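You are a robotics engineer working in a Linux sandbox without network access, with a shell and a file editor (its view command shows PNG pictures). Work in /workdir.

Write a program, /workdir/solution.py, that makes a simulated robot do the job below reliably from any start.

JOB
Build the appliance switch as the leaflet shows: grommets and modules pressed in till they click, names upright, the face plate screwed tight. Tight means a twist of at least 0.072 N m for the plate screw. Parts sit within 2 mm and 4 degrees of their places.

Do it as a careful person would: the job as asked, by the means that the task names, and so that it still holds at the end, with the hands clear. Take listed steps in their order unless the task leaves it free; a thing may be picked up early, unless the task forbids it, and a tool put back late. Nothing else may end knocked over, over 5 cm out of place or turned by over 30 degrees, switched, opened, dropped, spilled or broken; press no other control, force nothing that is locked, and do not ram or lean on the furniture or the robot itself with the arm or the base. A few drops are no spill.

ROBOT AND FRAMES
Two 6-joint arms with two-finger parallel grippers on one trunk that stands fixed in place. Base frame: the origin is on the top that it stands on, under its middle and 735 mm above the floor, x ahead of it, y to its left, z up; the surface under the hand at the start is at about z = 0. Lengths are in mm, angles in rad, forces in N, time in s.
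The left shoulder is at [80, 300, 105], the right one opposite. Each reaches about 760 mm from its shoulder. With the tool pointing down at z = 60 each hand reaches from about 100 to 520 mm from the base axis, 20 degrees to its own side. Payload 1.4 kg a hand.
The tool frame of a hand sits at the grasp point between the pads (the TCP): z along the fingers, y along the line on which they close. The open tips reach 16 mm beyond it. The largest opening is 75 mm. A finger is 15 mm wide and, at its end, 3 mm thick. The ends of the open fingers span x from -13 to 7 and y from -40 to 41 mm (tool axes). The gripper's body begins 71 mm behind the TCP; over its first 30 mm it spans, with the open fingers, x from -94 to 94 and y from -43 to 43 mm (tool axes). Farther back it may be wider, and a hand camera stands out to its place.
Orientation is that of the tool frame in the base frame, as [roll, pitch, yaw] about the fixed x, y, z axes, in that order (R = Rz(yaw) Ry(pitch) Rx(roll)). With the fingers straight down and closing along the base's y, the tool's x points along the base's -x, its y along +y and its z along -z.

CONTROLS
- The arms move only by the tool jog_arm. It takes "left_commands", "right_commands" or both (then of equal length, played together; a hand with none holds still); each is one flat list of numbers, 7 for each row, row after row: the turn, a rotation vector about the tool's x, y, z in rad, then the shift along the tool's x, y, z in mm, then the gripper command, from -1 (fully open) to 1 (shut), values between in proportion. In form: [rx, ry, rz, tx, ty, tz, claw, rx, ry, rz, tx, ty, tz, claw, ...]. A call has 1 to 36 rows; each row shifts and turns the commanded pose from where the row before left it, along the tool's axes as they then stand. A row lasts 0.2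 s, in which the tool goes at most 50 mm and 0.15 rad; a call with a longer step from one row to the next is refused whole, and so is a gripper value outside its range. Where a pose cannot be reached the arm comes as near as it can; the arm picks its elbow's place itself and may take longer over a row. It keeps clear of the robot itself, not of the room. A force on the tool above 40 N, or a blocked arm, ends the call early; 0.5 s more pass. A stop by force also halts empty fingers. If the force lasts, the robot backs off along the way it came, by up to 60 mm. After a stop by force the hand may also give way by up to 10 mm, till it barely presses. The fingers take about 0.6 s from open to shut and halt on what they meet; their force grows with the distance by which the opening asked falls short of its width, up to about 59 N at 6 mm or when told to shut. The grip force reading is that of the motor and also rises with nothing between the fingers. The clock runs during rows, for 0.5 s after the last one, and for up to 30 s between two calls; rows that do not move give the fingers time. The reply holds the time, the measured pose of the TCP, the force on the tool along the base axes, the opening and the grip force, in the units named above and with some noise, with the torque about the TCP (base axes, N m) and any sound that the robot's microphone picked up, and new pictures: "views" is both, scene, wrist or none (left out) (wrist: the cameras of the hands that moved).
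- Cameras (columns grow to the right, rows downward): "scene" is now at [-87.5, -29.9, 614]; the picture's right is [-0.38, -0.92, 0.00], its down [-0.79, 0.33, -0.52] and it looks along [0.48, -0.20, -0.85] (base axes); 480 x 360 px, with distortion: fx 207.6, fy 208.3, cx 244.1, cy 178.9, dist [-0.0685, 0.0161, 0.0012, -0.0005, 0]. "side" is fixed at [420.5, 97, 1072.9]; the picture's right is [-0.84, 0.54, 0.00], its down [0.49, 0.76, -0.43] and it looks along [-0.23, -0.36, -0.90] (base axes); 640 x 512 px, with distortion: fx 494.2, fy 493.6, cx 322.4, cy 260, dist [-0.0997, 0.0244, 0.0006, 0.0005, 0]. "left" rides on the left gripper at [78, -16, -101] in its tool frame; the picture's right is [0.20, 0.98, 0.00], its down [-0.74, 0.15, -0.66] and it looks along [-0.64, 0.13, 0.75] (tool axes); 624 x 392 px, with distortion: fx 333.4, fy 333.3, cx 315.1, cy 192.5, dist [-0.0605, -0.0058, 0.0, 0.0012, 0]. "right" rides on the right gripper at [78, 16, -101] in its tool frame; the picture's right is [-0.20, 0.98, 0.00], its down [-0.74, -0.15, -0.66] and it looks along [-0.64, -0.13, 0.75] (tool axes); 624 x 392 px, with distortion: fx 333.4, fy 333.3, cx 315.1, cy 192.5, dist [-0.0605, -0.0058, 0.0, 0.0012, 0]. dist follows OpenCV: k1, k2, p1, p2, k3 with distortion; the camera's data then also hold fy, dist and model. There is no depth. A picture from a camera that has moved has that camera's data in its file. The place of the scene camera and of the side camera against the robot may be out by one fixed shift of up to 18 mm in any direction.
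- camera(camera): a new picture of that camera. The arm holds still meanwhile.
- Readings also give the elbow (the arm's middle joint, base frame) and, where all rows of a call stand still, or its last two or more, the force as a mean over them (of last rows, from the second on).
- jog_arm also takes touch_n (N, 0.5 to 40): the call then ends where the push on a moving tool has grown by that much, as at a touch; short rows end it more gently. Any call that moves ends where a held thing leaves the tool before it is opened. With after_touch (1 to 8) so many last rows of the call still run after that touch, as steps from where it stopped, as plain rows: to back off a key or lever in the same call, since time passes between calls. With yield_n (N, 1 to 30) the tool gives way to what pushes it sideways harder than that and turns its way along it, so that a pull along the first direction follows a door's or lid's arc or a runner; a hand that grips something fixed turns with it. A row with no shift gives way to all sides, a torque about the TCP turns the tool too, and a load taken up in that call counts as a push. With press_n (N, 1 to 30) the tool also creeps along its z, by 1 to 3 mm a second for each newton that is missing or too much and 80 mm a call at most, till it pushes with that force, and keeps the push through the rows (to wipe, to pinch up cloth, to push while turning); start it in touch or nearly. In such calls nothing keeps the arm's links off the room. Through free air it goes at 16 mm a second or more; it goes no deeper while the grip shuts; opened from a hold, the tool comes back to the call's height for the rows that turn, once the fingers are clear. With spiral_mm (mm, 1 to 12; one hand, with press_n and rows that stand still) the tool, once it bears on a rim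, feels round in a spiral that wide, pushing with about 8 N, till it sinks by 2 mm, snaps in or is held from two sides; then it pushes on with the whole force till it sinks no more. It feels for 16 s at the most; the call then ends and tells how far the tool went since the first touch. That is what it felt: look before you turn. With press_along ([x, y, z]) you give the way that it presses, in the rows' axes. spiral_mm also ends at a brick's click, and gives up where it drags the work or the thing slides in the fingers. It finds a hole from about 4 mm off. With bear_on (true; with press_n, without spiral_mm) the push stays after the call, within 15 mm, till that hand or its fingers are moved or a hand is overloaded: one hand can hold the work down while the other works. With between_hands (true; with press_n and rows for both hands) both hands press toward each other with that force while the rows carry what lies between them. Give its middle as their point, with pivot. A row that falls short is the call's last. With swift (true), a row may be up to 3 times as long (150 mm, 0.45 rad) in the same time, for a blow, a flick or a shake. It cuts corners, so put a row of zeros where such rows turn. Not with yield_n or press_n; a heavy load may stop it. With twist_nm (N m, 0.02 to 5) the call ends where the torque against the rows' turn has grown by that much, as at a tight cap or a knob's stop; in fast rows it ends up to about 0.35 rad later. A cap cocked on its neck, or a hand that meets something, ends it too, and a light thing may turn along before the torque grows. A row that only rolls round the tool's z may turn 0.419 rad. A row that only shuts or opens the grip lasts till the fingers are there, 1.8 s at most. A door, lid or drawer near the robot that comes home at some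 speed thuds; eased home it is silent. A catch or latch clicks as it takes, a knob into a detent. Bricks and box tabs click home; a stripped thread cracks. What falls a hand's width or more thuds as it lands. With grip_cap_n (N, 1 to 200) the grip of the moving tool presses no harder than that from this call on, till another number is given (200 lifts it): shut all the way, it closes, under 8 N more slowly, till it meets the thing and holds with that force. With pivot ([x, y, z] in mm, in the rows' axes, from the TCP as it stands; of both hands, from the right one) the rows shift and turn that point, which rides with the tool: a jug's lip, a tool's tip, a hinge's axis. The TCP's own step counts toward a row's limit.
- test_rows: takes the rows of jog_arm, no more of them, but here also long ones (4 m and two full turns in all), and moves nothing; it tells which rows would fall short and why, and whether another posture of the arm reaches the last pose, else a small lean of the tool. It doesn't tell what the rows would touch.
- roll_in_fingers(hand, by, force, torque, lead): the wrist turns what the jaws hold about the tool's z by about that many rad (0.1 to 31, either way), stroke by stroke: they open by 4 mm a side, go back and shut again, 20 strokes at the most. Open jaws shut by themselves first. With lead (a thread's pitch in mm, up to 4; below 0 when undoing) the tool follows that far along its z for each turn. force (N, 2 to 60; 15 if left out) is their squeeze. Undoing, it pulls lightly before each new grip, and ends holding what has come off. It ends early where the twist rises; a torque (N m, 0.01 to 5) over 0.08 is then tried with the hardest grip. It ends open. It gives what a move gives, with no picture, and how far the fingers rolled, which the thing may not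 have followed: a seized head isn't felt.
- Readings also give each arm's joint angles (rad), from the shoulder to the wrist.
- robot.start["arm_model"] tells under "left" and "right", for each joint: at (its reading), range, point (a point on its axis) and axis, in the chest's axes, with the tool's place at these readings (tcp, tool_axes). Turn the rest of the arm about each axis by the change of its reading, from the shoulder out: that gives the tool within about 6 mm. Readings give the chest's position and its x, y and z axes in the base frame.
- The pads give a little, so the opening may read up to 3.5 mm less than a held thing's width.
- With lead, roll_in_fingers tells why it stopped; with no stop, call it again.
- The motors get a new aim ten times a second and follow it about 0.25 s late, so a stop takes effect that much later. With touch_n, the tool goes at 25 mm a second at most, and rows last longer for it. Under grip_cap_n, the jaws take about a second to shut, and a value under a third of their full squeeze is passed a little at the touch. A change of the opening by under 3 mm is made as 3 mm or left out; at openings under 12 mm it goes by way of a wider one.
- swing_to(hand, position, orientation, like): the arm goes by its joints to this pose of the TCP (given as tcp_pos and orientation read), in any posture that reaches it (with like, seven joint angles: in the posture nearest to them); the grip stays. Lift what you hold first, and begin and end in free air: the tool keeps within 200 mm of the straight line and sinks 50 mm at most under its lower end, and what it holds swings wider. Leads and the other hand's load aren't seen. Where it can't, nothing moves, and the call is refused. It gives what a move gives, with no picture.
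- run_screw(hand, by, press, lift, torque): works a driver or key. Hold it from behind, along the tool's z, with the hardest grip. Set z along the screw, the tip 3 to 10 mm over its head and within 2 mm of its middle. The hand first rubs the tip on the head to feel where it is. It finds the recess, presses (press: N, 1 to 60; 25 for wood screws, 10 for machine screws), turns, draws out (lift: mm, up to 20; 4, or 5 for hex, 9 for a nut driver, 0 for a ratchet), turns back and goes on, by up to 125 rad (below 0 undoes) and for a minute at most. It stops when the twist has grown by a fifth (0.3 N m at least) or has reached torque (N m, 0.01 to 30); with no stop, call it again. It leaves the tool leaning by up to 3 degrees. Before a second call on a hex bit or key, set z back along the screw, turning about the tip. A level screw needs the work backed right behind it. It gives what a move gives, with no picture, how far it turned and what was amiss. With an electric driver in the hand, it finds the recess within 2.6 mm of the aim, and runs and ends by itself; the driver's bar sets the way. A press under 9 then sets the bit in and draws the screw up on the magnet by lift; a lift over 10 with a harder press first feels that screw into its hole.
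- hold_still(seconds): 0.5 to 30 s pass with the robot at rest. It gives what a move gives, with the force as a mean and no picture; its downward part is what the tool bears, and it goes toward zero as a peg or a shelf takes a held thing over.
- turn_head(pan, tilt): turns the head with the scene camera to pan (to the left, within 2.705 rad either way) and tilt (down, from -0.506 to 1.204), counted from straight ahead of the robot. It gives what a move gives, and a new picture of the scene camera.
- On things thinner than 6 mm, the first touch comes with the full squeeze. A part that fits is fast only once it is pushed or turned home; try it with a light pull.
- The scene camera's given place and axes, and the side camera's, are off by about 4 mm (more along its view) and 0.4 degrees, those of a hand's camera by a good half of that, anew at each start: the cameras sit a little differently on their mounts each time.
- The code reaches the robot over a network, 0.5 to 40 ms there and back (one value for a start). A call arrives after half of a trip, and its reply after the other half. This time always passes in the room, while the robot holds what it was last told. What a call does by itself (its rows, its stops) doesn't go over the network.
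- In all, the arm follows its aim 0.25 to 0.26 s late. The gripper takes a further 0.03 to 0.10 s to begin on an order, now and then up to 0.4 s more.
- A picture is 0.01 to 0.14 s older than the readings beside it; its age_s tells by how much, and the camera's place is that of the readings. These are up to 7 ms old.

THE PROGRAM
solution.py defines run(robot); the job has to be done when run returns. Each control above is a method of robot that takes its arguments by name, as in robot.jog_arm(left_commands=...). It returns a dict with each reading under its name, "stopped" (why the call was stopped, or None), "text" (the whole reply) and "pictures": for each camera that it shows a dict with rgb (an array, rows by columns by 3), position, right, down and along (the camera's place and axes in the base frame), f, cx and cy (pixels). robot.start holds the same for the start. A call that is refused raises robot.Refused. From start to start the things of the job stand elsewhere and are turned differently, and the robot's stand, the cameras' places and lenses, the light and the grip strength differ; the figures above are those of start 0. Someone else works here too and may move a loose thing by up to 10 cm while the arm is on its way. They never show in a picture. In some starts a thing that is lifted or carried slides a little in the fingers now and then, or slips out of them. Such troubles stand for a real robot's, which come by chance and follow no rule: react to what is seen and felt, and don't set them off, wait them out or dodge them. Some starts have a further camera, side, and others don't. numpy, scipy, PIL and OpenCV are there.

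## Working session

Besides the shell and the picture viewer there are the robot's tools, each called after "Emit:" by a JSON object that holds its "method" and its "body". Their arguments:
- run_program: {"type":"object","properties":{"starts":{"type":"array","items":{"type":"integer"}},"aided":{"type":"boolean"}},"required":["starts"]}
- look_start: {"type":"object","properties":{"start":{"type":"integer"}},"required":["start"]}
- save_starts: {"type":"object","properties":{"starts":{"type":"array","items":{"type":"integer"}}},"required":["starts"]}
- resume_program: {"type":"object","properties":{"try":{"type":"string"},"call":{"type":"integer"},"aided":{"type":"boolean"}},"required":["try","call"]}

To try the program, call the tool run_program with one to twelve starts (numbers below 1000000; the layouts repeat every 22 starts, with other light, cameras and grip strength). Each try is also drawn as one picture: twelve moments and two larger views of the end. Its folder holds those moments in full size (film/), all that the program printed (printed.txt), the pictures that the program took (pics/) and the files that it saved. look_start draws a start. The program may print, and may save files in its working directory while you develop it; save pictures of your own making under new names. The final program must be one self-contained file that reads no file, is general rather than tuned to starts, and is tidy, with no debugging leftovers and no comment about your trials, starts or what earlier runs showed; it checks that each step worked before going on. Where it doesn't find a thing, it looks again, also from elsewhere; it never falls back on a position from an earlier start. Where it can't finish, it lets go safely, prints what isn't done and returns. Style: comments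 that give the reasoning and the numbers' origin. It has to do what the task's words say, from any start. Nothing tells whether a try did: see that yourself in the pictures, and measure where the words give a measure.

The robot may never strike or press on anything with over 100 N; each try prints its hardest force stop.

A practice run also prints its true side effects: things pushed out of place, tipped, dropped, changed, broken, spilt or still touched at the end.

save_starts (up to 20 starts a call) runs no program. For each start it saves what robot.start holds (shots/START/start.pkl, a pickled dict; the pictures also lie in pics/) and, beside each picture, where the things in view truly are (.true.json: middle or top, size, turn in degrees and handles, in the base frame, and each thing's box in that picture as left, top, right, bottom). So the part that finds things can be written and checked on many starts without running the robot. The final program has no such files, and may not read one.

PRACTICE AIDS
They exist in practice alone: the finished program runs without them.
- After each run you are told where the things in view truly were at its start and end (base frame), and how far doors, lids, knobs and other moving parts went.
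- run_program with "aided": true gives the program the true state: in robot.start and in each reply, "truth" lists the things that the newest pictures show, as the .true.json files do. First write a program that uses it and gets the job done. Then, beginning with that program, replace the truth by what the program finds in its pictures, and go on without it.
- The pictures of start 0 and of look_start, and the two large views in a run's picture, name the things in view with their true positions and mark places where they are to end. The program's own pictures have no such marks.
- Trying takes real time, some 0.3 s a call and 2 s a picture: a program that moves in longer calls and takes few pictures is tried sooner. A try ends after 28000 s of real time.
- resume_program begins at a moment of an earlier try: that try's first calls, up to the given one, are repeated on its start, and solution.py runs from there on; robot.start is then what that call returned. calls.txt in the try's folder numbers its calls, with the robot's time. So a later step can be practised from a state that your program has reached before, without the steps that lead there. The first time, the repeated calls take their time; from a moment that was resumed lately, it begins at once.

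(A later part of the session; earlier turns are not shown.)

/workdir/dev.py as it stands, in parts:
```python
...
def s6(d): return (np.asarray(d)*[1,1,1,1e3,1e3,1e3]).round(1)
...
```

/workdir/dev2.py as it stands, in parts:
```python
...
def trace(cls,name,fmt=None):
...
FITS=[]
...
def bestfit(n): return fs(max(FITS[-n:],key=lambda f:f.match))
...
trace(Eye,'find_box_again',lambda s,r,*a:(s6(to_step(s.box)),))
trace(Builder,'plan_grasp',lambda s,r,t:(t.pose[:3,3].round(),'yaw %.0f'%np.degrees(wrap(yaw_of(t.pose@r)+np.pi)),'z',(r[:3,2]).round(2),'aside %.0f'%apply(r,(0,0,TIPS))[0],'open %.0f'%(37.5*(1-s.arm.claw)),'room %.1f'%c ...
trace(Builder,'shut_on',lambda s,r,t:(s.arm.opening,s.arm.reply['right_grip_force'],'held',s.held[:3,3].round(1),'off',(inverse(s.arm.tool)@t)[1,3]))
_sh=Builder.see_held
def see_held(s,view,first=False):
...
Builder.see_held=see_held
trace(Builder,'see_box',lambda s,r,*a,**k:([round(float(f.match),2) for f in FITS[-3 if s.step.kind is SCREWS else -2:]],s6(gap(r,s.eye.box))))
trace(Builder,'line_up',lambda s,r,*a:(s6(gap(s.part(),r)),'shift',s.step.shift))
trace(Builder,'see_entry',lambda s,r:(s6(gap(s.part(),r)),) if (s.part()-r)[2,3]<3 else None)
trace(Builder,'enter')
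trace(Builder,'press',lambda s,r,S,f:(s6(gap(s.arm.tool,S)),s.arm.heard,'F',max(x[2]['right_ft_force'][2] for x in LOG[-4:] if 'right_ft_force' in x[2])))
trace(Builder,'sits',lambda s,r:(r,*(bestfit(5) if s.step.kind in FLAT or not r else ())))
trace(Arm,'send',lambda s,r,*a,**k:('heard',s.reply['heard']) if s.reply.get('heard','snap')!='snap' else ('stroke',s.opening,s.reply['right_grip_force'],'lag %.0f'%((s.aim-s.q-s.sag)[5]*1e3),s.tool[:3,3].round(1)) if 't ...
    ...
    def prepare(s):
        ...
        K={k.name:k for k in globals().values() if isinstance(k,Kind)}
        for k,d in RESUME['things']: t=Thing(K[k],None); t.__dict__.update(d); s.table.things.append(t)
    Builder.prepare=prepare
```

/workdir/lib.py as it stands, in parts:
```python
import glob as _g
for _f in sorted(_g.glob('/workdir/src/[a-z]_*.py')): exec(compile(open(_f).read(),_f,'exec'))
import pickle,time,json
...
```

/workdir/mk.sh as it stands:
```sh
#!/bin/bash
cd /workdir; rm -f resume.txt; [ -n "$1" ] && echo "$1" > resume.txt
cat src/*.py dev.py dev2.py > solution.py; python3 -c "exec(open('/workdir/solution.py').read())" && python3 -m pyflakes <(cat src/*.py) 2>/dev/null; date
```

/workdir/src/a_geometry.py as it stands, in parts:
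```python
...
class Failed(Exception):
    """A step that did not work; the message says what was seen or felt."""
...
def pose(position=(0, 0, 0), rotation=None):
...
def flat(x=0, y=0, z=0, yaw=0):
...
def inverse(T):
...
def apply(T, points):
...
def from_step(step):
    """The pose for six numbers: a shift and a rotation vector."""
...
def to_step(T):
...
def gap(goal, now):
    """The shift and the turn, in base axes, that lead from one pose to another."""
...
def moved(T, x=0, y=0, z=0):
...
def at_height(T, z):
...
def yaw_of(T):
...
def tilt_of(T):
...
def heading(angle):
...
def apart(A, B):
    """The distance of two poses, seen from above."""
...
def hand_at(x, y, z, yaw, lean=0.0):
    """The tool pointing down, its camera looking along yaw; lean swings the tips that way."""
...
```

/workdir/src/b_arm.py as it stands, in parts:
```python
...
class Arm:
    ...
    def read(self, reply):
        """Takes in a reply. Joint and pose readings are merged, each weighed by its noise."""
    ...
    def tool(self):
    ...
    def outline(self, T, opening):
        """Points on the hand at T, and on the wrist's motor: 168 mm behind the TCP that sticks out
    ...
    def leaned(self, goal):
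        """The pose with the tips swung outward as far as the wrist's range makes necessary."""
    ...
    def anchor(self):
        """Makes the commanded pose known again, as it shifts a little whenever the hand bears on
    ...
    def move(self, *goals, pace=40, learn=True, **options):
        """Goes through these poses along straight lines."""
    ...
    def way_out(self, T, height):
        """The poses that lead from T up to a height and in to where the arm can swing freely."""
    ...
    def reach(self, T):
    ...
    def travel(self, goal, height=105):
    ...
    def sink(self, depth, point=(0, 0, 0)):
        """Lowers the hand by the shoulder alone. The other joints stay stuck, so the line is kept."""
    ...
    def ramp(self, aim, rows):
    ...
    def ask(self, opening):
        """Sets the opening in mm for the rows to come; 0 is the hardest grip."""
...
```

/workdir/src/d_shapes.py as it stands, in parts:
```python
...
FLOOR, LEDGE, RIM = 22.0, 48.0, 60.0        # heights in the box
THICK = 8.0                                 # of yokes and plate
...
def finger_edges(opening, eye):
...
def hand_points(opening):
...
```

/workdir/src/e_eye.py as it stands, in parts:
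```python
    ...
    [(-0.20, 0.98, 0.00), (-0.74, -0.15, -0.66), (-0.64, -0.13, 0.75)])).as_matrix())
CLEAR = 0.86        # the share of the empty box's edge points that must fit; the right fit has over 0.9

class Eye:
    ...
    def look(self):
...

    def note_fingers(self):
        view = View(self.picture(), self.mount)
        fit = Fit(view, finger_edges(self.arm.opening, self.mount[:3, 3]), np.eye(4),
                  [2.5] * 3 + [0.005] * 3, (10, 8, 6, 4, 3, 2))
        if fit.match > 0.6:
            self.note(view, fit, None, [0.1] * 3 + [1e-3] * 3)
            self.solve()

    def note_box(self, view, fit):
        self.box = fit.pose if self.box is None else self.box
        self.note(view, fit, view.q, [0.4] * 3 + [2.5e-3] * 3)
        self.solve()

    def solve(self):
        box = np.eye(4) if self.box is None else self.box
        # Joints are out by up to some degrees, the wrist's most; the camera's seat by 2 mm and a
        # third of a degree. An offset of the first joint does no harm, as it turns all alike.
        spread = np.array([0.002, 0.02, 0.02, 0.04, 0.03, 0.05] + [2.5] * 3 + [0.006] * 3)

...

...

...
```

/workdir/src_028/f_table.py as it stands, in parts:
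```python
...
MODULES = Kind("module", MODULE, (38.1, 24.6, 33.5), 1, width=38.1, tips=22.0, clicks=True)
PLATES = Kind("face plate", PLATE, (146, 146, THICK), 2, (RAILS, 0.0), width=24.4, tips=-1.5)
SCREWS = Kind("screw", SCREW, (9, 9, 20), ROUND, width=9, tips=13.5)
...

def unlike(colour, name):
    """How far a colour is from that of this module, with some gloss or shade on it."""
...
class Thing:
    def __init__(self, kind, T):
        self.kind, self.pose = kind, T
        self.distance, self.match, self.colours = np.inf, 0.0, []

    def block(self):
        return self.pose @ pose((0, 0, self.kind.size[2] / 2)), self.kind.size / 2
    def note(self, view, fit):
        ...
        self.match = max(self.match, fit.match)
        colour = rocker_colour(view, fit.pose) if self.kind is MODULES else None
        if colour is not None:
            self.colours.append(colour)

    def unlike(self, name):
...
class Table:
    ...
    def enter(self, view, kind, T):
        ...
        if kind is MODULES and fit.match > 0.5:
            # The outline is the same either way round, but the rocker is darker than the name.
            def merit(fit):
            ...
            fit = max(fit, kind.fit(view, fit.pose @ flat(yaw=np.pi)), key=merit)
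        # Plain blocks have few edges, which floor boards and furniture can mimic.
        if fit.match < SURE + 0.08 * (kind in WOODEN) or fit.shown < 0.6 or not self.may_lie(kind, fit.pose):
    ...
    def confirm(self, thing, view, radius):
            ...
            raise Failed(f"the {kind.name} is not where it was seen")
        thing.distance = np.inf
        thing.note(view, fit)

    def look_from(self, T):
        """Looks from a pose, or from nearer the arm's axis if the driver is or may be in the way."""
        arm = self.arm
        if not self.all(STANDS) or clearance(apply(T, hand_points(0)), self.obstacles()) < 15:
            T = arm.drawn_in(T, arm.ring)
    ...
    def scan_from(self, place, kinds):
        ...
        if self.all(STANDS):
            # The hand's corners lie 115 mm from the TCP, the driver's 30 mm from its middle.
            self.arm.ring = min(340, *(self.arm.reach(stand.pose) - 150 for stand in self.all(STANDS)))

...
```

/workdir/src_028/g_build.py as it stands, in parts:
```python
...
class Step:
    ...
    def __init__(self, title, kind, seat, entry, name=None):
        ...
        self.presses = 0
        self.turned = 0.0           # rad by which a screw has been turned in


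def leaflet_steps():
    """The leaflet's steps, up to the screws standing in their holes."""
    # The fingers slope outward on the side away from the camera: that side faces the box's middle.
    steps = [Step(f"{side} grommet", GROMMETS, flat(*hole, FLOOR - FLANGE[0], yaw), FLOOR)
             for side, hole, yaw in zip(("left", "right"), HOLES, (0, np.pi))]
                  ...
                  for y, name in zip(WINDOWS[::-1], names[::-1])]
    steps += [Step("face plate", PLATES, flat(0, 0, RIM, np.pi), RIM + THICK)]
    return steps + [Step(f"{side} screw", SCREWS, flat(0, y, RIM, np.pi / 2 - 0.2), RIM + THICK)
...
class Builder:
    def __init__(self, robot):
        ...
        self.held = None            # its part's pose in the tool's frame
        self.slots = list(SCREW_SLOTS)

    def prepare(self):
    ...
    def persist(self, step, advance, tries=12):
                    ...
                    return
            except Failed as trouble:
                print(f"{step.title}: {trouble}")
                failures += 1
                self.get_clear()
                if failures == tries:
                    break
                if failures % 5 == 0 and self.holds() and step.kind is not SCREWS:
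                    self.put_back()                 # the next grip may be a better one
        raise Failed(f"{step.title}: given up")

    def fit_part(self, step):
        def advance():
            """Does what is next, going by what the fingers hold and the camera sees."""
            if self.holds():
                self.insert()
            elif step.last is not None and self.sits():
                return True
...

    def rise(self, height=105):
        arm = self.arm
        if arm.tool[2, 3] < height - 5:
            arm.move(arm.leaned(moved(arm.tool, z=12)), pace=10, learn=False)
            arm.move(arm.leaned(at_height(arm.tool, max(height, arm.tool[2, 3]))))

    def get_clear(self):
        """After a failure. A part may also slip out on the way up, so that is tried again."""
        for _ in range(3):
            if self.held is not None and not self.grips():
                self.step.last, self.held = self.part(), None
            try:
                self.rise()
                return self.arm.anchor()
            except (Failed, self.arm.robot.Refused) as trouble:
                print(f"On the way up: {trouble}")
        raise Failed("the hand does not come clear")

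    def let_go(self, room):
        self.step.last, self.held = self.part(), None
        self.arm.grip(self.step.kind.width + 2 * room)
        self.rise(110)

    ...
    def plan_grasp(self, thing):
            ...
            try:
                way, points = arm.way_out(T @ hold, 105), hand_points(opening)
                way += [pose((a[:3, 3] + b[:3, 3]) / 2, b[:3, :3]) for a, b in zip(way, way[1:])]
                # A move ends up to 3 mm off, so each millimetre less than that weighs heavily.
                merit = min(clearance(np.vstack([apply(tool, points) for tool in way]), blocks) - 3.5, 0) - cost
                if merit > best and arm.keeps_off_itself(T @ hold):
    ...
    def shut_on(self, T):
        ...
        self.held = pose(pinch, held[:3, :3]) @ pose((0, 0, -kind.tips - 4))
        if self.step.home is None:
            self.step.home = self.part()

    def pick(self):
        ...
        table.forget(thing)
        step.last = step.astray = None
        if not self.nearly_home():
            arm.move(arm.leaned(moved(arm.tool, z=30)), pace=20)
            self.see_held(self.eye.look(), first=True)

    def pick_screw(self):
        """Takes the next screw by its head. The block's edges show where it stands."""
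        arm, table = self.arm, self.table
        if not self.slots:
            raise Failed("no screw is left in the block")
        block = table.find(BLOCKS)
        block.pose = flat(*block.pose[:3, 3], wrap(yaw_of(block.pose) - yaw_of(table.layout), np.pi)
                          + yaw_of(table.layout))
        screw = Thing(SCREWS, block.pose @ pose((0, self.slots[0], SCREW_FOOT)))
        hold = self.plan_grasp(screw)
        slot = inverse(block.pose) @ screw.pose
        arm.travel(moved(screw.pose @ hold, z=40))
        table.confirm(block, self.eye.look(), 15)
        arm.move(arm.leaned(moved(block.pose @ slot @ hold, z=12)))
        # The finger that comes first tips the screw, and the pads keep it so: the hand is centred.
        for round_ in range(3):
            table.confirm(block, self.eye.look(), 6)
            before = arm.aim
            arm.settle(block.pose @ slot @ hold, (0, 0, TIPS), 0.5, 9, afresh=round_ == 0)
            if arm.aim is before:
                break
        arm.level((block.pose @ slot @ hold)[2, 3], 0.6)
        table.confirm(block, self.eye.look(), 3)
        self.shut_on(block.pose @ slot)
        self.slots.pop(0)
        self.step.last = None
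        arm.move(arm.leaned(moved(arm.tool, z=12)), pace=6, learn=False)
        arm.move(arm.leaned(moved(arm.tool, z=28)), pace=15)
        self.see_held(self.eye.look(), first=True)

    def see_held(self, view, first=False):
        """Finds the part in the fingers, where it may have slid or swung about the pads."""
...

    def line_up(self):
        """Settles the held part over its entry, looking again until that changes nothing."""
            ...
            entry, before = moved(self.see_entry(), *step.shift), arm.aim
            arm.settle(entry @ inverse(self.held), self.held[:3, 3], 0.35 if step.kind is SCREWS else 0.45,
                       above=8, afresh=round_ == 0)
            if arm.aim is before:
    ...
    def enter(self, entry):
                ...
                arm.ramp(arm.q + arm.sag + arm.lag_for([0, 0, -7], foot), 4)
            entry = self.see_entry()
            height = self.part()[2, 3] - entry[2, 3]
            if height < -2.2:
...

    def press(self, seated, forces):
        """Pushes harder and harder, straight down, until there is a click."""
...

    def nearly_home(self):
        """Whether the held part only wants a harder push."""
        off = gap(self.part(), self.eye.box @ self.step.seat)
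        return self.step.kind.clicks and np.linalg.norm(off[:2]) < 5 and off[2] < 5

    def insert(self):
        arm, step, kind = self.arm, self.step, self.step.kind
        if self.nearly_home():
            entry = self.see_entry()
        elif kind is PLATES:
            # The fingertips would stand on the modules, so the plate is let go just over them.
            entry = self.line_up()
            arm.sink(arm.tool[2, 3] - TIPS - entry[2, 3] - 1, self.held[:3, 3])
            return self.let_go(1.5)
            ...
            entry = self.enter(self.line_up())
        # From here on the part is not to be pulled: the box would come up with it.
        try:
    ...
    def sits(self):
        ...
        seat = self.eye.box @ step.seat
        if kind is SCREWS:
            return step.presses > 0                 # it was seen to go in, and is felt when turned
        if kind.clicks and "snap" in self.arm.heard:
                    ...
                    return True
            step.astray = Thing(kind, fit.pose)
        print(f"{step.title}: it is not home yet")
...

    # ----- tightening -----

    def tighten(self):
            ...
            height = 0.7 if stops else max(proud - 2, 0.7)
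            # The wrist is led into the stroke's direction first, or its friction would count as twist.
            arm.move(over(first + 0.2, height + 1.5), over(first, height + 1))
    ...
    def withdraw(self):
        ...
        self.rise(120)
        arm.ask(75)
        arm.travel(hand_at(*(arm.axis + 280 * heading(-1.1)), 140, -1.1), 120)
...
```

View /workdir/v/a.png

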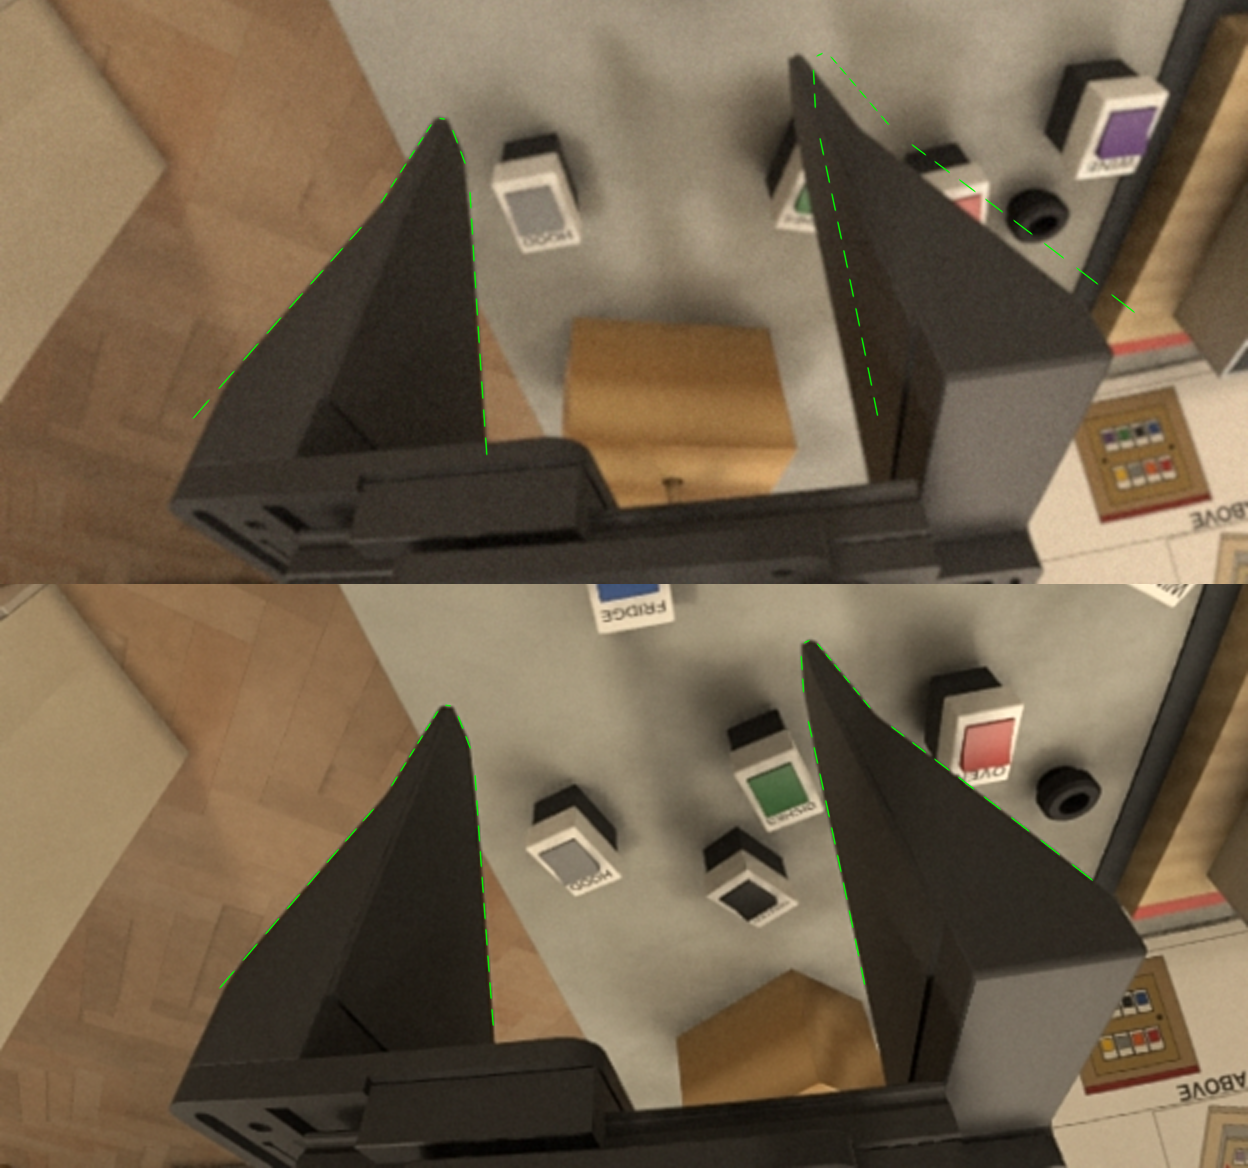

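```bash
cd /workdir && cat > ed.py <<'E'
def sub(fn,a,b):
    s=open(fn).read(); assert s.count(a)==1,(fn,a,s.count(a)); open(fn,'w').write(s.replace(a,b))
def between(fn,a,b,new):
    s=open(fn).read(); i=s.index(a); j=s.index(b,i) if b else len(s); open(fn,'w').write(s[:i]+new+s[j:])
A,B,C,D,E,F,G=('/workdir/src/'+n+'.py' for n in('a_geometry','b_arm','c_vision','d_shapes','e_eye','f_table','g_build'))
E
python3 - <<'X'
from ed import *
between(E,'    def note_fingers(','    def note_box(','''    def note_fingers(self):
        """Takes the camera's seat from the open fingers, before another background if need be."""
        arm = self.arm
        for bearing in (-0.9, -0.5, 0.3, None):
            view, edges = View(self.picture(), self.mount), finger_edges(arm.opening, self.mount[:3, 3])
            fit = max((Fit(view, edges, pose(shift), [3] * 3 + [0.005] * 3)
                       for shift in itertools.product((-4, 0, 4), repeat=3)), key=lambda fit: fit.match)
            if fit.match > CLEAR:
                self.note(view, Fit(view, edges, fit.pose, [3] * 3 + [0.005] * 3), None, [0.1] * 3 + [1e-3] * 3)
                return self.solve()
            if bearing is not None:
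                arm.travel(hand_at(*(arm.axis + 220 * heading(bearing)), 150, bearing), 130)
        raise Failed("the fingers do not show well enough to calibrate by")

''')
sub(E,"the camera's seat by 2 mm and a\n","the camera's seat by 3 mm and a\n")
sub(E,"0.05] + [2.5] * 3 + [0.006] * 3)","0.05] + [3] * 3 + [0.006] * 3)")
sub(E,"CLEAR = 0.86        # the share of the empty box's edge points that must fit; the right fit has over 0.9","CLEAR = 0.86        # the share of edge points that must fit to calibrate by; right fits have about 0.95")

# ---- table
sub(F,'''def unlike(colour, name):''','''def upright(view, T):
    """How much whiter a module is where T has its name than at the other end (-1 to 1)."""
    name, rocker = (view.colours(apply(T, [(side * x, y, BEZEL[1] + 0.75) for x in (9.5, 11, 12.5)
                                           for y in range(-7, 8, 2)])) for side in (1, -1))
    if min(len(name), len(rocker)) < 12:
        return 0.0
    name, rocker = np.percentile(name.min(1), 80), np.percentile(rocker.min(1), 80)     # between the letters
    return (name - rocker) / max(name, rocker, 0.05)


def unlike(colour, name):''')
sub(F,'''        self.distance, self.match, self.colours = np.inf, 0.0, []
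''','''        self.distance, self.match, self.colours = np.inf, 0.0, []
        self.pointing = np.zeros(3)                 # toward a module's name, summed over all sightings
''')
sub(F,'''        colour = rocker_colour(view, fit.pose) if self.kind is MODULES else None
        if colour is not None:
            self.colours.append(colour)
''','''        if self.kind is MODULES:
            colour = rocker_colour(view, fit.pose)
            self.colours += [] if colour is None else [colour]
            self.pointing = self.pointing + fit.pose[:3, 0] * (upright(view, fit.pose) + 0.02)
            if self.pointing @ self.pose[:3, 0] < 0:
                self.pose = self.pose @ flat(yaw=np.pi)
''')
between(F,"            # The outline is the same either way round","        # Plain blocks",'''            # The outline is the same either way round, all but the rocker's.
            fit = max(fit, kind.fit(view, fit.pose @ flat(yaw=np.pi)),
                      key=lambda fit: fit.match + upright(view, fit.pose))
''')
sub(F,'''        thing.distance = np.inf
        thing.note(view, fit)
''','''        thing.distance = np.inf
        thing.note(view, fit)
        if thing.pose[:3, 0] @ fit.pose[:3, 0] < 0:
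            raise Failed("from close by, the module lies the other way round")
''')
sub(F,"clearance(apply(T, hand_points(0)), self.obstacles()) < 15","clearance(arm.outline(T, 0), self.obstacles()) < 15")
sub(F,'''            # The hand's corners lie 115 mm from the TCP, the driver's 30 mm from its middle.
            self.arm.ring = min(340, *(self.arm.reach(stand.pose) - 150 for stand in self.all(STANDS)))''','''            # The wrist's motor reaches 145 mm beyond the TCP, the driver 30 mm from its middle.
            self.arm.ring = min(340, *(self.arm.reach(stand.pose) - 175 for stand in self.all(STANDS)))''')
sub(F,'width=24.4, tips=-1.5)','width=24.4, tips=3.5)')

# ---- builder
sub(G,'flat(0, 0, RIM, np.pi), RIM + THICK)]','flat(0, 0, RIM, np.pi), top - BEZEL[0] + BEZEL[1])]')
between(G,'            except Failed as trouble:\n                print(f"{step.title}: {trouble}")','        raise Failed(f"{step.title}: given up")','''            except (Failed, self.arm.robot.Refused) as trouble:
                print(f"{step.title}: {trouble}")
                failures += 1
                self.get_clear()
                if failures == tries:
                    break
                self.doubts += 1
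''')
sub(G,'''            if self.holds():
                self.insert()
''','''            if self.holds() and self.doubts >= 5 and step.kind is not SCREWS:
                self.put_back()                     # the next grip may be a better one
            elif self.holds():
                if self.doubts % 2:
                    self.inspect()
                self.insert()
''')
sub(G,'''        self.slots = list(SCREW_SLOTS)
''','''        self.doubts = 0             # failures since it was gripped
        self.slots = list(SCREW_SLOTS)
''')
between(G,'    def rise(','    def let_go(','''    def rise(self, height=105):
        arm = self.arm
        if arm.tool[2, 3] < height - 5:
            arm.move(arm.leaned(moved(arm.tool, z=12)), pace=10, learn=False)
            arm.move(arm.leaned(at_height(arm.tool, max(height, arm.tool[2, 3]))), learn=False)
        arm.anchor()

    def get_clear(self):
        """After a failure. A part may also slip out on the way up, so that is tried again."""
        arm = self.arm
        for attempt in range(4):
            if self.held is not None and not self.grips():
                self.step.last, self.held = self.part(), None
            try:
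                if attempt > 1:                     # by the shoulder alone, which is always in range
                    arm.sink(-30)
                return self.rise()
            except (Failed, arm.robot.Refused) as trouble:
                print(f"On the way up: {trouble}")
        raise Failed("the hand does not come clear")

''')
sub(G,"way, points = arm.way_out(T @ hold, 105), hand_points(opening)","way = arm.way_out(T @ hold, 105)")
sub(G,"[apply(tool, points) for tool in way]","[arm.outline(tool, opening) for tool in way]")
sub(G,'''        if self.step.home is None:
''','''        self.doubts = 0
        if self.step.home is None:
''')
sub(G,'''            arm.move(arm.leaned(moved(arm.tool, z=30)), pace=20)
            self.see_held(self.eye.look(), first=True)
''','''            arm.move(arm.leaned(moved(arm.tool, z=30)), pace=20, learn=False)
            arm.anchor()
            self.find_held(self.eye.look())
''')
sub(G,'''        arm.move(arm.leaned(moved(arm.tool, z=28)), pace=15)
        self.see_held(self.eye.look(), first=True)
''','''        arm.move(arm.leaned(moved(arm.tool, z=28)), pace=15, learn=False)
        arm.anchor()
        self.find_held(self.eye.look())
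''')
sub(G,"0.5, 9, afresh=round_ == 0)","0.5, 9, round_ == 0)")
between(G,'    def see_held(','    def line_up(','''    def fit_held(self, view, slide, spread):
        """Fits the part in the fingers. Gives the match and the part's pose in the tool's frame."""
        kind = self.step.kind
        if not self.holds():
            raise Failed(f"the {kind.name} has left the fingers")
        pinch = pose((0, 0, kind.tips + 4))         # it can only swing about the pads
        fit = Fit(view, Shape((kind.shape, inverse(pinch))), self.part() @ pinch @ from_step(np.array(slide, float)),
                  spread, front=self.table.work())
        return fit.match, inverse(self.arm.tool) @ fit.pose @ inverse(pinch)

    def find_held(self, view):
        """Finds the part in the fingers, where it may have slid or swung. This takes a plain
        background: over the box there are too many edges to mistake for its own."""
        screw = self.step.kind is SCREWS
        # The pads leave a part no play across them, but a screw's head is too low to be squared.
        crooked = (0, -0.1, 0.1, -0.2, 0.2) if screw else (0,)
        spread = [0.5, 1, 1.5, 0.03, 0.06 if screw else 0.015, 0.015]
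        match, held = 0, None
        for slides in ([(0, 0, 0, 0, b, 0) for b in crooked],
                       itertools.product([0], (0, -3, 3), (0, -3, -6), (0, -0.15, 0.15, -0.3, 0.3), crooked[:3], [0])):
            best = max((self.fit_held(view, slide, spread) for slide in slides), key=lambda fit: fit[0])
            if best[0] > match + 0.08:
                match, held = best
            if match > 0.78:
                break
        if match < 0.66:
            raise Failed(f"the {self.step.kind.name} does not show in the fingers as it was taken")
        self.held = held

    def inspect(self):
        """Looks at the held part afresh, over the place that it came from."""
        self.arm.travel(moved(self.step.home @ inverse(self.held), z=45 + 5 * (self.doubts % 3)))
        self.find_held(self.eye.look())

    # ----- putting them in -----

    def see_box(self, view, part):
        """The box's pose as this view has it. Close up that beats the calibration by a millimetre."""
        eye, built, front = self.eye, self.table.built, Shape((self.step.kind.shape, part))

        def best(guesses, spread, reaches):
            return max((Fit(view, built, T, [spread] * 3 + [spread / 250] * 3, reaches, front) for T in guesses),
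                       key=lambda fit: fit.match)

        fit = best([eye.box], 1.5, (6, 4, 3, 2))
        if fit.match < 0.78:                        # it may have been pushed, by the hand or by someone
            other = best([eye.box] + box_places(view, built, eye.box), 3, (10, 8, 6, 4, 3, 2))
            fit = other if other.match > fit.match + 0.05 else fit
        if fit.match < 0.55 or apart(fit.pose, eye.box) > 10:
            self.rise(120)
            eye.find_box_again(built)
            raise Failed("the box was not where it had been")
        if apart(fit.pose, eye.box) > 3:
            eye.box = flat(*fit.pose[:2, 3], 0, yaw_of(fit.pose))
        if self.step.kind is not SCREWS:
            return fit.pose
        # A screw has to pass the plate, which has some play on the box.
        modules = Shape(*[(MODULE, fit.pose @ step.seat) for step in self.steps if step.name])
        plate = Fit(view, PLATE, fit.pose @ pose((0, 0, RIM)), [1, 1, 0.2, 1e-3, 1e-3, 0.01], (3, 2), modules)
        return plate.pose @ pose((0, 0, -RIM))

    def see_entry(self, touching=False):
        """Looks at the held part and the box. Gives the pose at which the part starts to go in."""
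        view, kind = self.eye.look(), self.step.kind
        # A long part may be swung by what it touches; a small one stays, and hardly shows then.
        if kind in FLAT or not touching:
            match, held = self.fit_held(view, np.zeros(6), [0.15, 0.3, 0.8, 0.03 if touching else 0.01, 0.005, 0.005])
            if match > 0.72:
                self.held = held
            elif match < 0.45 and kind is not SCREWS:       # brass does not always show against brass
                raise Failed(f"the {kind.name} has shifted in the fingers")
        return self.see_box(view, self.part()) @ at_height(self.step.seat, self.step.entry)

''')
sub(G,'''0.35 if step.kind is SCREWS else 0.45,
                       above=8, afresh=round_ == 0)''','''0.35 if step.kind is SCREWS else 0.45,
                       afresh=round_ == 0)''')
between(G,'            entry = self.see_entry()\n            height','    def press(','''            entry = self.see_entry(touching=True)
            off = gap(self.part(), entry)
            tilted = step.kind in FLAT and np.linalg.norm(off[3:5]) > 0.035
            if off[2] < -2.2 and not tilted:
                return entry
        if tilted and step.kind is PLATES:
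            step.caught(off)
        else:
            # A picture leaves the part's distance open. Its foot stands on the rim, which settles
            # that; besides, the next tries go a little to either side along the line of sight.
            ray = self.part()[:3, 3] - (arm.tool @ self.eye.mount)[:3, 3]
            aside = (0, -0.7, 0.7, 0, -1.4, 1.4)[step.misses % 6]
            step.shift = ray[:2] * (0.7 * np.clip(off[2], -2, 2) / ray[2] + aside / np.linalg.norm(ray[:2]))
            step.misses += 1
        raise Failed("it stands on the rim")

''')
sub(G,'''        self.turned = 0.0           # rad by which a screw has been turned in
''','''        self.turned = 0.0           # rad by which a screw has been turned in

    def caught(self, off):
        """For a tilted plate. The window's edge at its high end lies on a module, so the plate
        belongs farther that way, by about its play."""
        self.shift = np.clip(self.shift + 0.7 * np.array([-off[4], off[3]]) / np.linalg.norm(off[3:5]), -2, 2)
''')
between(G,'    def nearly_home(','        # From here on','''    def nearly_home(self):
        """Whether the held part is in its hole and only wants a harder push."""
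        step, part = self.step, self.part()
        return step.kind.clicks and apart(part, self.eye.box @ step.seat) < 5 and part[2, 3] < step.entry - 2.5

    def insert(self):
        arm, step, kind = self.arm, self.step, self.step.kind
        entry = self.see_entry(touching=True) if self.nearly_home() else self.enter(self.line_up())
        if kind is PLATES:
            # The fingertips stand on the modules by now; these guide the plate down the last 4 mm.
            arm.ramp(arm.q + arm.sag, 2)
            return self.let_go(1.5)
''')
between(G,'        if kind is SCREWS:\n            return step.presses','    # ----- tightening','''        step.astray = None
        if apart(step.last, seat) > 25:
            return False
        if kind is SCREWS:
            return step.presses > 0                 # it was seen to go in, and is felt when turned
        if kind.clicks and "snap" in self.arm.heard:
            return True
        for yaw in (None, -0.9, 0.9):
            if yaw is not None:
                self.arm.travel(hand_at(*seat[:2, 3], 110, yaw_of(self.eye.box) + yaw))
            view = self.eye.look()
            box = self.see_box(view, seat)
            fits = [Fit(view, kind.shape, moved(box @ step.seat, z=high), [2, 2, 3, 0.04, 0.04, 0.05],
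                        front=Shape((self.table.built, box))) for high in (0, 4, 8, 12, 17)]
            fit = max(fits, key=lambda fit: fit.match + 0.05 * (fit is fits[0]))
            if fit.match < (0.83 if kind in FLAT else SURE - 0.06):     # the box's edges mimic a frame's
                continue
            off = gap(fit.pose, box @ step.seat)
            # 2 mm and 4 degrees are allowed; a picture is good to half of that, and less in height.
            if np.linalg.norm(off[:2]) < 2.2 and off[2] < 2.8 and abs(off[3:]).max() < (0.06 if kind.clicks else 0.03):
                if not kind.clicks:
                    return True
                if step.presses >= 3:
                    print(f"{step.title}: in its place after three hard pushes, but no click was heard")
                    return True
            step.astray, step.amiss = Thing(kind, fit.pose), off
        if step.astray and kind is PLATES and np.linalg.norm(step.amiss[3:5]) > 0.03:
            step.caught(step.amiss)
        print(f"{step.title}: it is not home yet")
        return False

''')
sub(G,"step.astray, step.amiss = Thing(kind, fit.pose), off","step.astray = Thing(kind, fit.pose)")
sub(G,'''        if step.astray and kind is PLATES and np.linalg.norm(step.amiss[3:5]) > 0.03:
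            step.caught(step.amiss)''','''        if step.astray and kind is PLATES and tilt_of(step.astray.pose) > 0.04:
            step.caught(gap(step.astray.pose, seat))''')
sub(G,'''            # The wrist is led into''','''            if apart(arm.tool, pose(hole)) > 5:
                raise Failed("the hand has been pushed off the screw")
            # The wrist is led into''')
between(G,'        if self.holds():\n            self.put_back()','        arm.ask(75)','''        self.get_clear()
        if self.holds():
            self.put_back()
''')
X
sed -n '/def withdraw/,/^def run/p' src/g_build.py
python3 - <<'X'
from ed import *
f='/workdir/dev2.py'
between(f,'_sh=Builder.see_held','trace(Builder,\'see_box\'','''_fh=Builder.fit_held; HM=[]
def fit_held(s,view,slide,spread):
    r=_fh(s,view,slide,spread); HM.append(r[0])
    if spread[0]<.2: note('  held',f'{r[0]:.2f}',s6(to_step(inverse(s.held)@r[1])),s.arm.opening)
    return r
Builder.fit_held=fit_held
_sh=Builder.find_held
def find_held(s,view):
    h=s.held; HM.clear()
    try: _sh(s,view)
    except Failed as e: note('  !! find_held',str(e),np.round(sorted(HM)[-3:],2)); e.told=1; raise
    note('  find_held',f'{max(HM):.2f} n{len(HM)}',s6(to_step(inverse(h)@s.held)),s.arm.opening)
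Builder.find_held=find_held
_sb=Builder.see_box
def see_box(s,view,part):
    FITS.clear(); VIEWS[-1].update(part=part,step=s.step.title); b=s.eye.box
    try: r=_sb(s,view,part)
    except Failed as e: note('  !! see_box',str(e),[round(float(f.match),2) for f in FITS]); e.told=1; raise
    note('  see_box',[round(float(f.match),2) for f in FITS],s6(gap(r,b))); return r
Builder.see_box=see_box
''')
between(f,"trace(Builder,'see_box'","trace(Builder,'line_up'",'')
sub(f,"lambda s,r:(s6(gap(s.part(),r)),) if","lambda s,r,**k:(s6(gap(s.part(),r)),) if")
sub(f,"clearance(apply(t.pose@r,hand_points(37.5*(1-s.arm.claw))),","clearance(s.arm.outline(t.pose@r,37.5*(1-s.arm.claw)),")
sub(f,"(r,*(bestfit(5) if s.step.kind in FLAT or not r else ()))","(r,*(bestfit(5) if FITS and (s.step.kind in FLAT or not r) else ()))")
sub(f,"t=Thing(K[k],None); t.__dict__.update(d);","t=Thing(K[k],None); t.__dict__.update(d);")
X
./mk.sh "028_start40|face plate|tighten right screw"; grep "== face plate" runs/028_start{40,38}/notes.txt
```

```text
    def withdraw(self):
        """Ends with an empty, open hand, over the table and clear of the work."""
        arm = self.arm
        self.get_clear()
        if self.holds():
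            self.put_back()
        arm.ask(75)
        arm.travel(hand_at(*(arm.axis + 280 * heading(-1.1)), 140, -1.1), 120)


def run(robot):
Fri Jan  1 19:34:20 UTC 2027
runs/028_start40/notes.txt:[593 v119 728s] == face plate call 593
runs/028_start38/notes.txt:[434 v128 643s] == face plate call 434
```

```bash
cd /workdir && ls && cat resume.txt; wc -l src/*.py; cat mk.sh; ls runs | tail -20
```

```text
D1.pkl
an1.py
an2.py
an3.py
an4.py
an5.py
an6.py
an7.py
an8.py
ba0.py
boxfit.py
cal0.pkl
col.pkl
crop.py
dev.py
dev2.py
ed.py
ex1.py
ex10.py
ex11.py
ex2.py
ex3.py
ex4.py
ex5.py
ex6.py
ex7.py
ex8.py
ex9.py
ex_lib.py
excal.py
flex.pkl
geo.py
grom.pkl
held.pkl
kin.py
lib.py
mk.sh
mont.py
o1.txt
o2.txt
pics
resume.txt
runs
sh.py
shots
solution.py
src
src_024
src_028
start0
summ.py
t1.py
t10.py
t11.py
t12.py
t13.py
t14.py
t15.py
t16.py
t17.py
t18.py
t19.py
t2.py
t20.py
t21.py
t22.py
t23.py
t3.py
t30.py
t31.py
t32.py
t33.py
t34.py
t35.py
t36.py
t37.py
t38.py
t39.py
t4.py
t40.py
t41.py
t42.py
t5.py
t6.py
t7.py
t8.py
t9.py
v
vis0.py
028_start40|face plate|tighten right screw
   88 src/a_geometry.py
  307 src/b_arm.py
  206 src/c_vision.py
  158 src/d_shapes.py
  168 src/e_eye.py
  268 src/f_table.py
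  551 src/g_build.py
 1746 total
#!/bin/bash
cd /workdir; rm -f resume.txt; [ -n "$1" ] && echo "$1" > resume.txt
cat src/*.py dev.py dev2.py > solution.py; python3 -c "exec(open('/workdir/solution.py').read())" && python3 -m pyflakes <(cat src/*.py) 2>/dev/null; date
024_start14
024_start15
024_start16
024_start17
024_start18
025_start0
026_start13
027_start13
028_start33
028_start34
028_start36
028_start37
028_start38
028_start39
028_start40
028_start41
028_start42
028_start43
028_start46
028_start47
```

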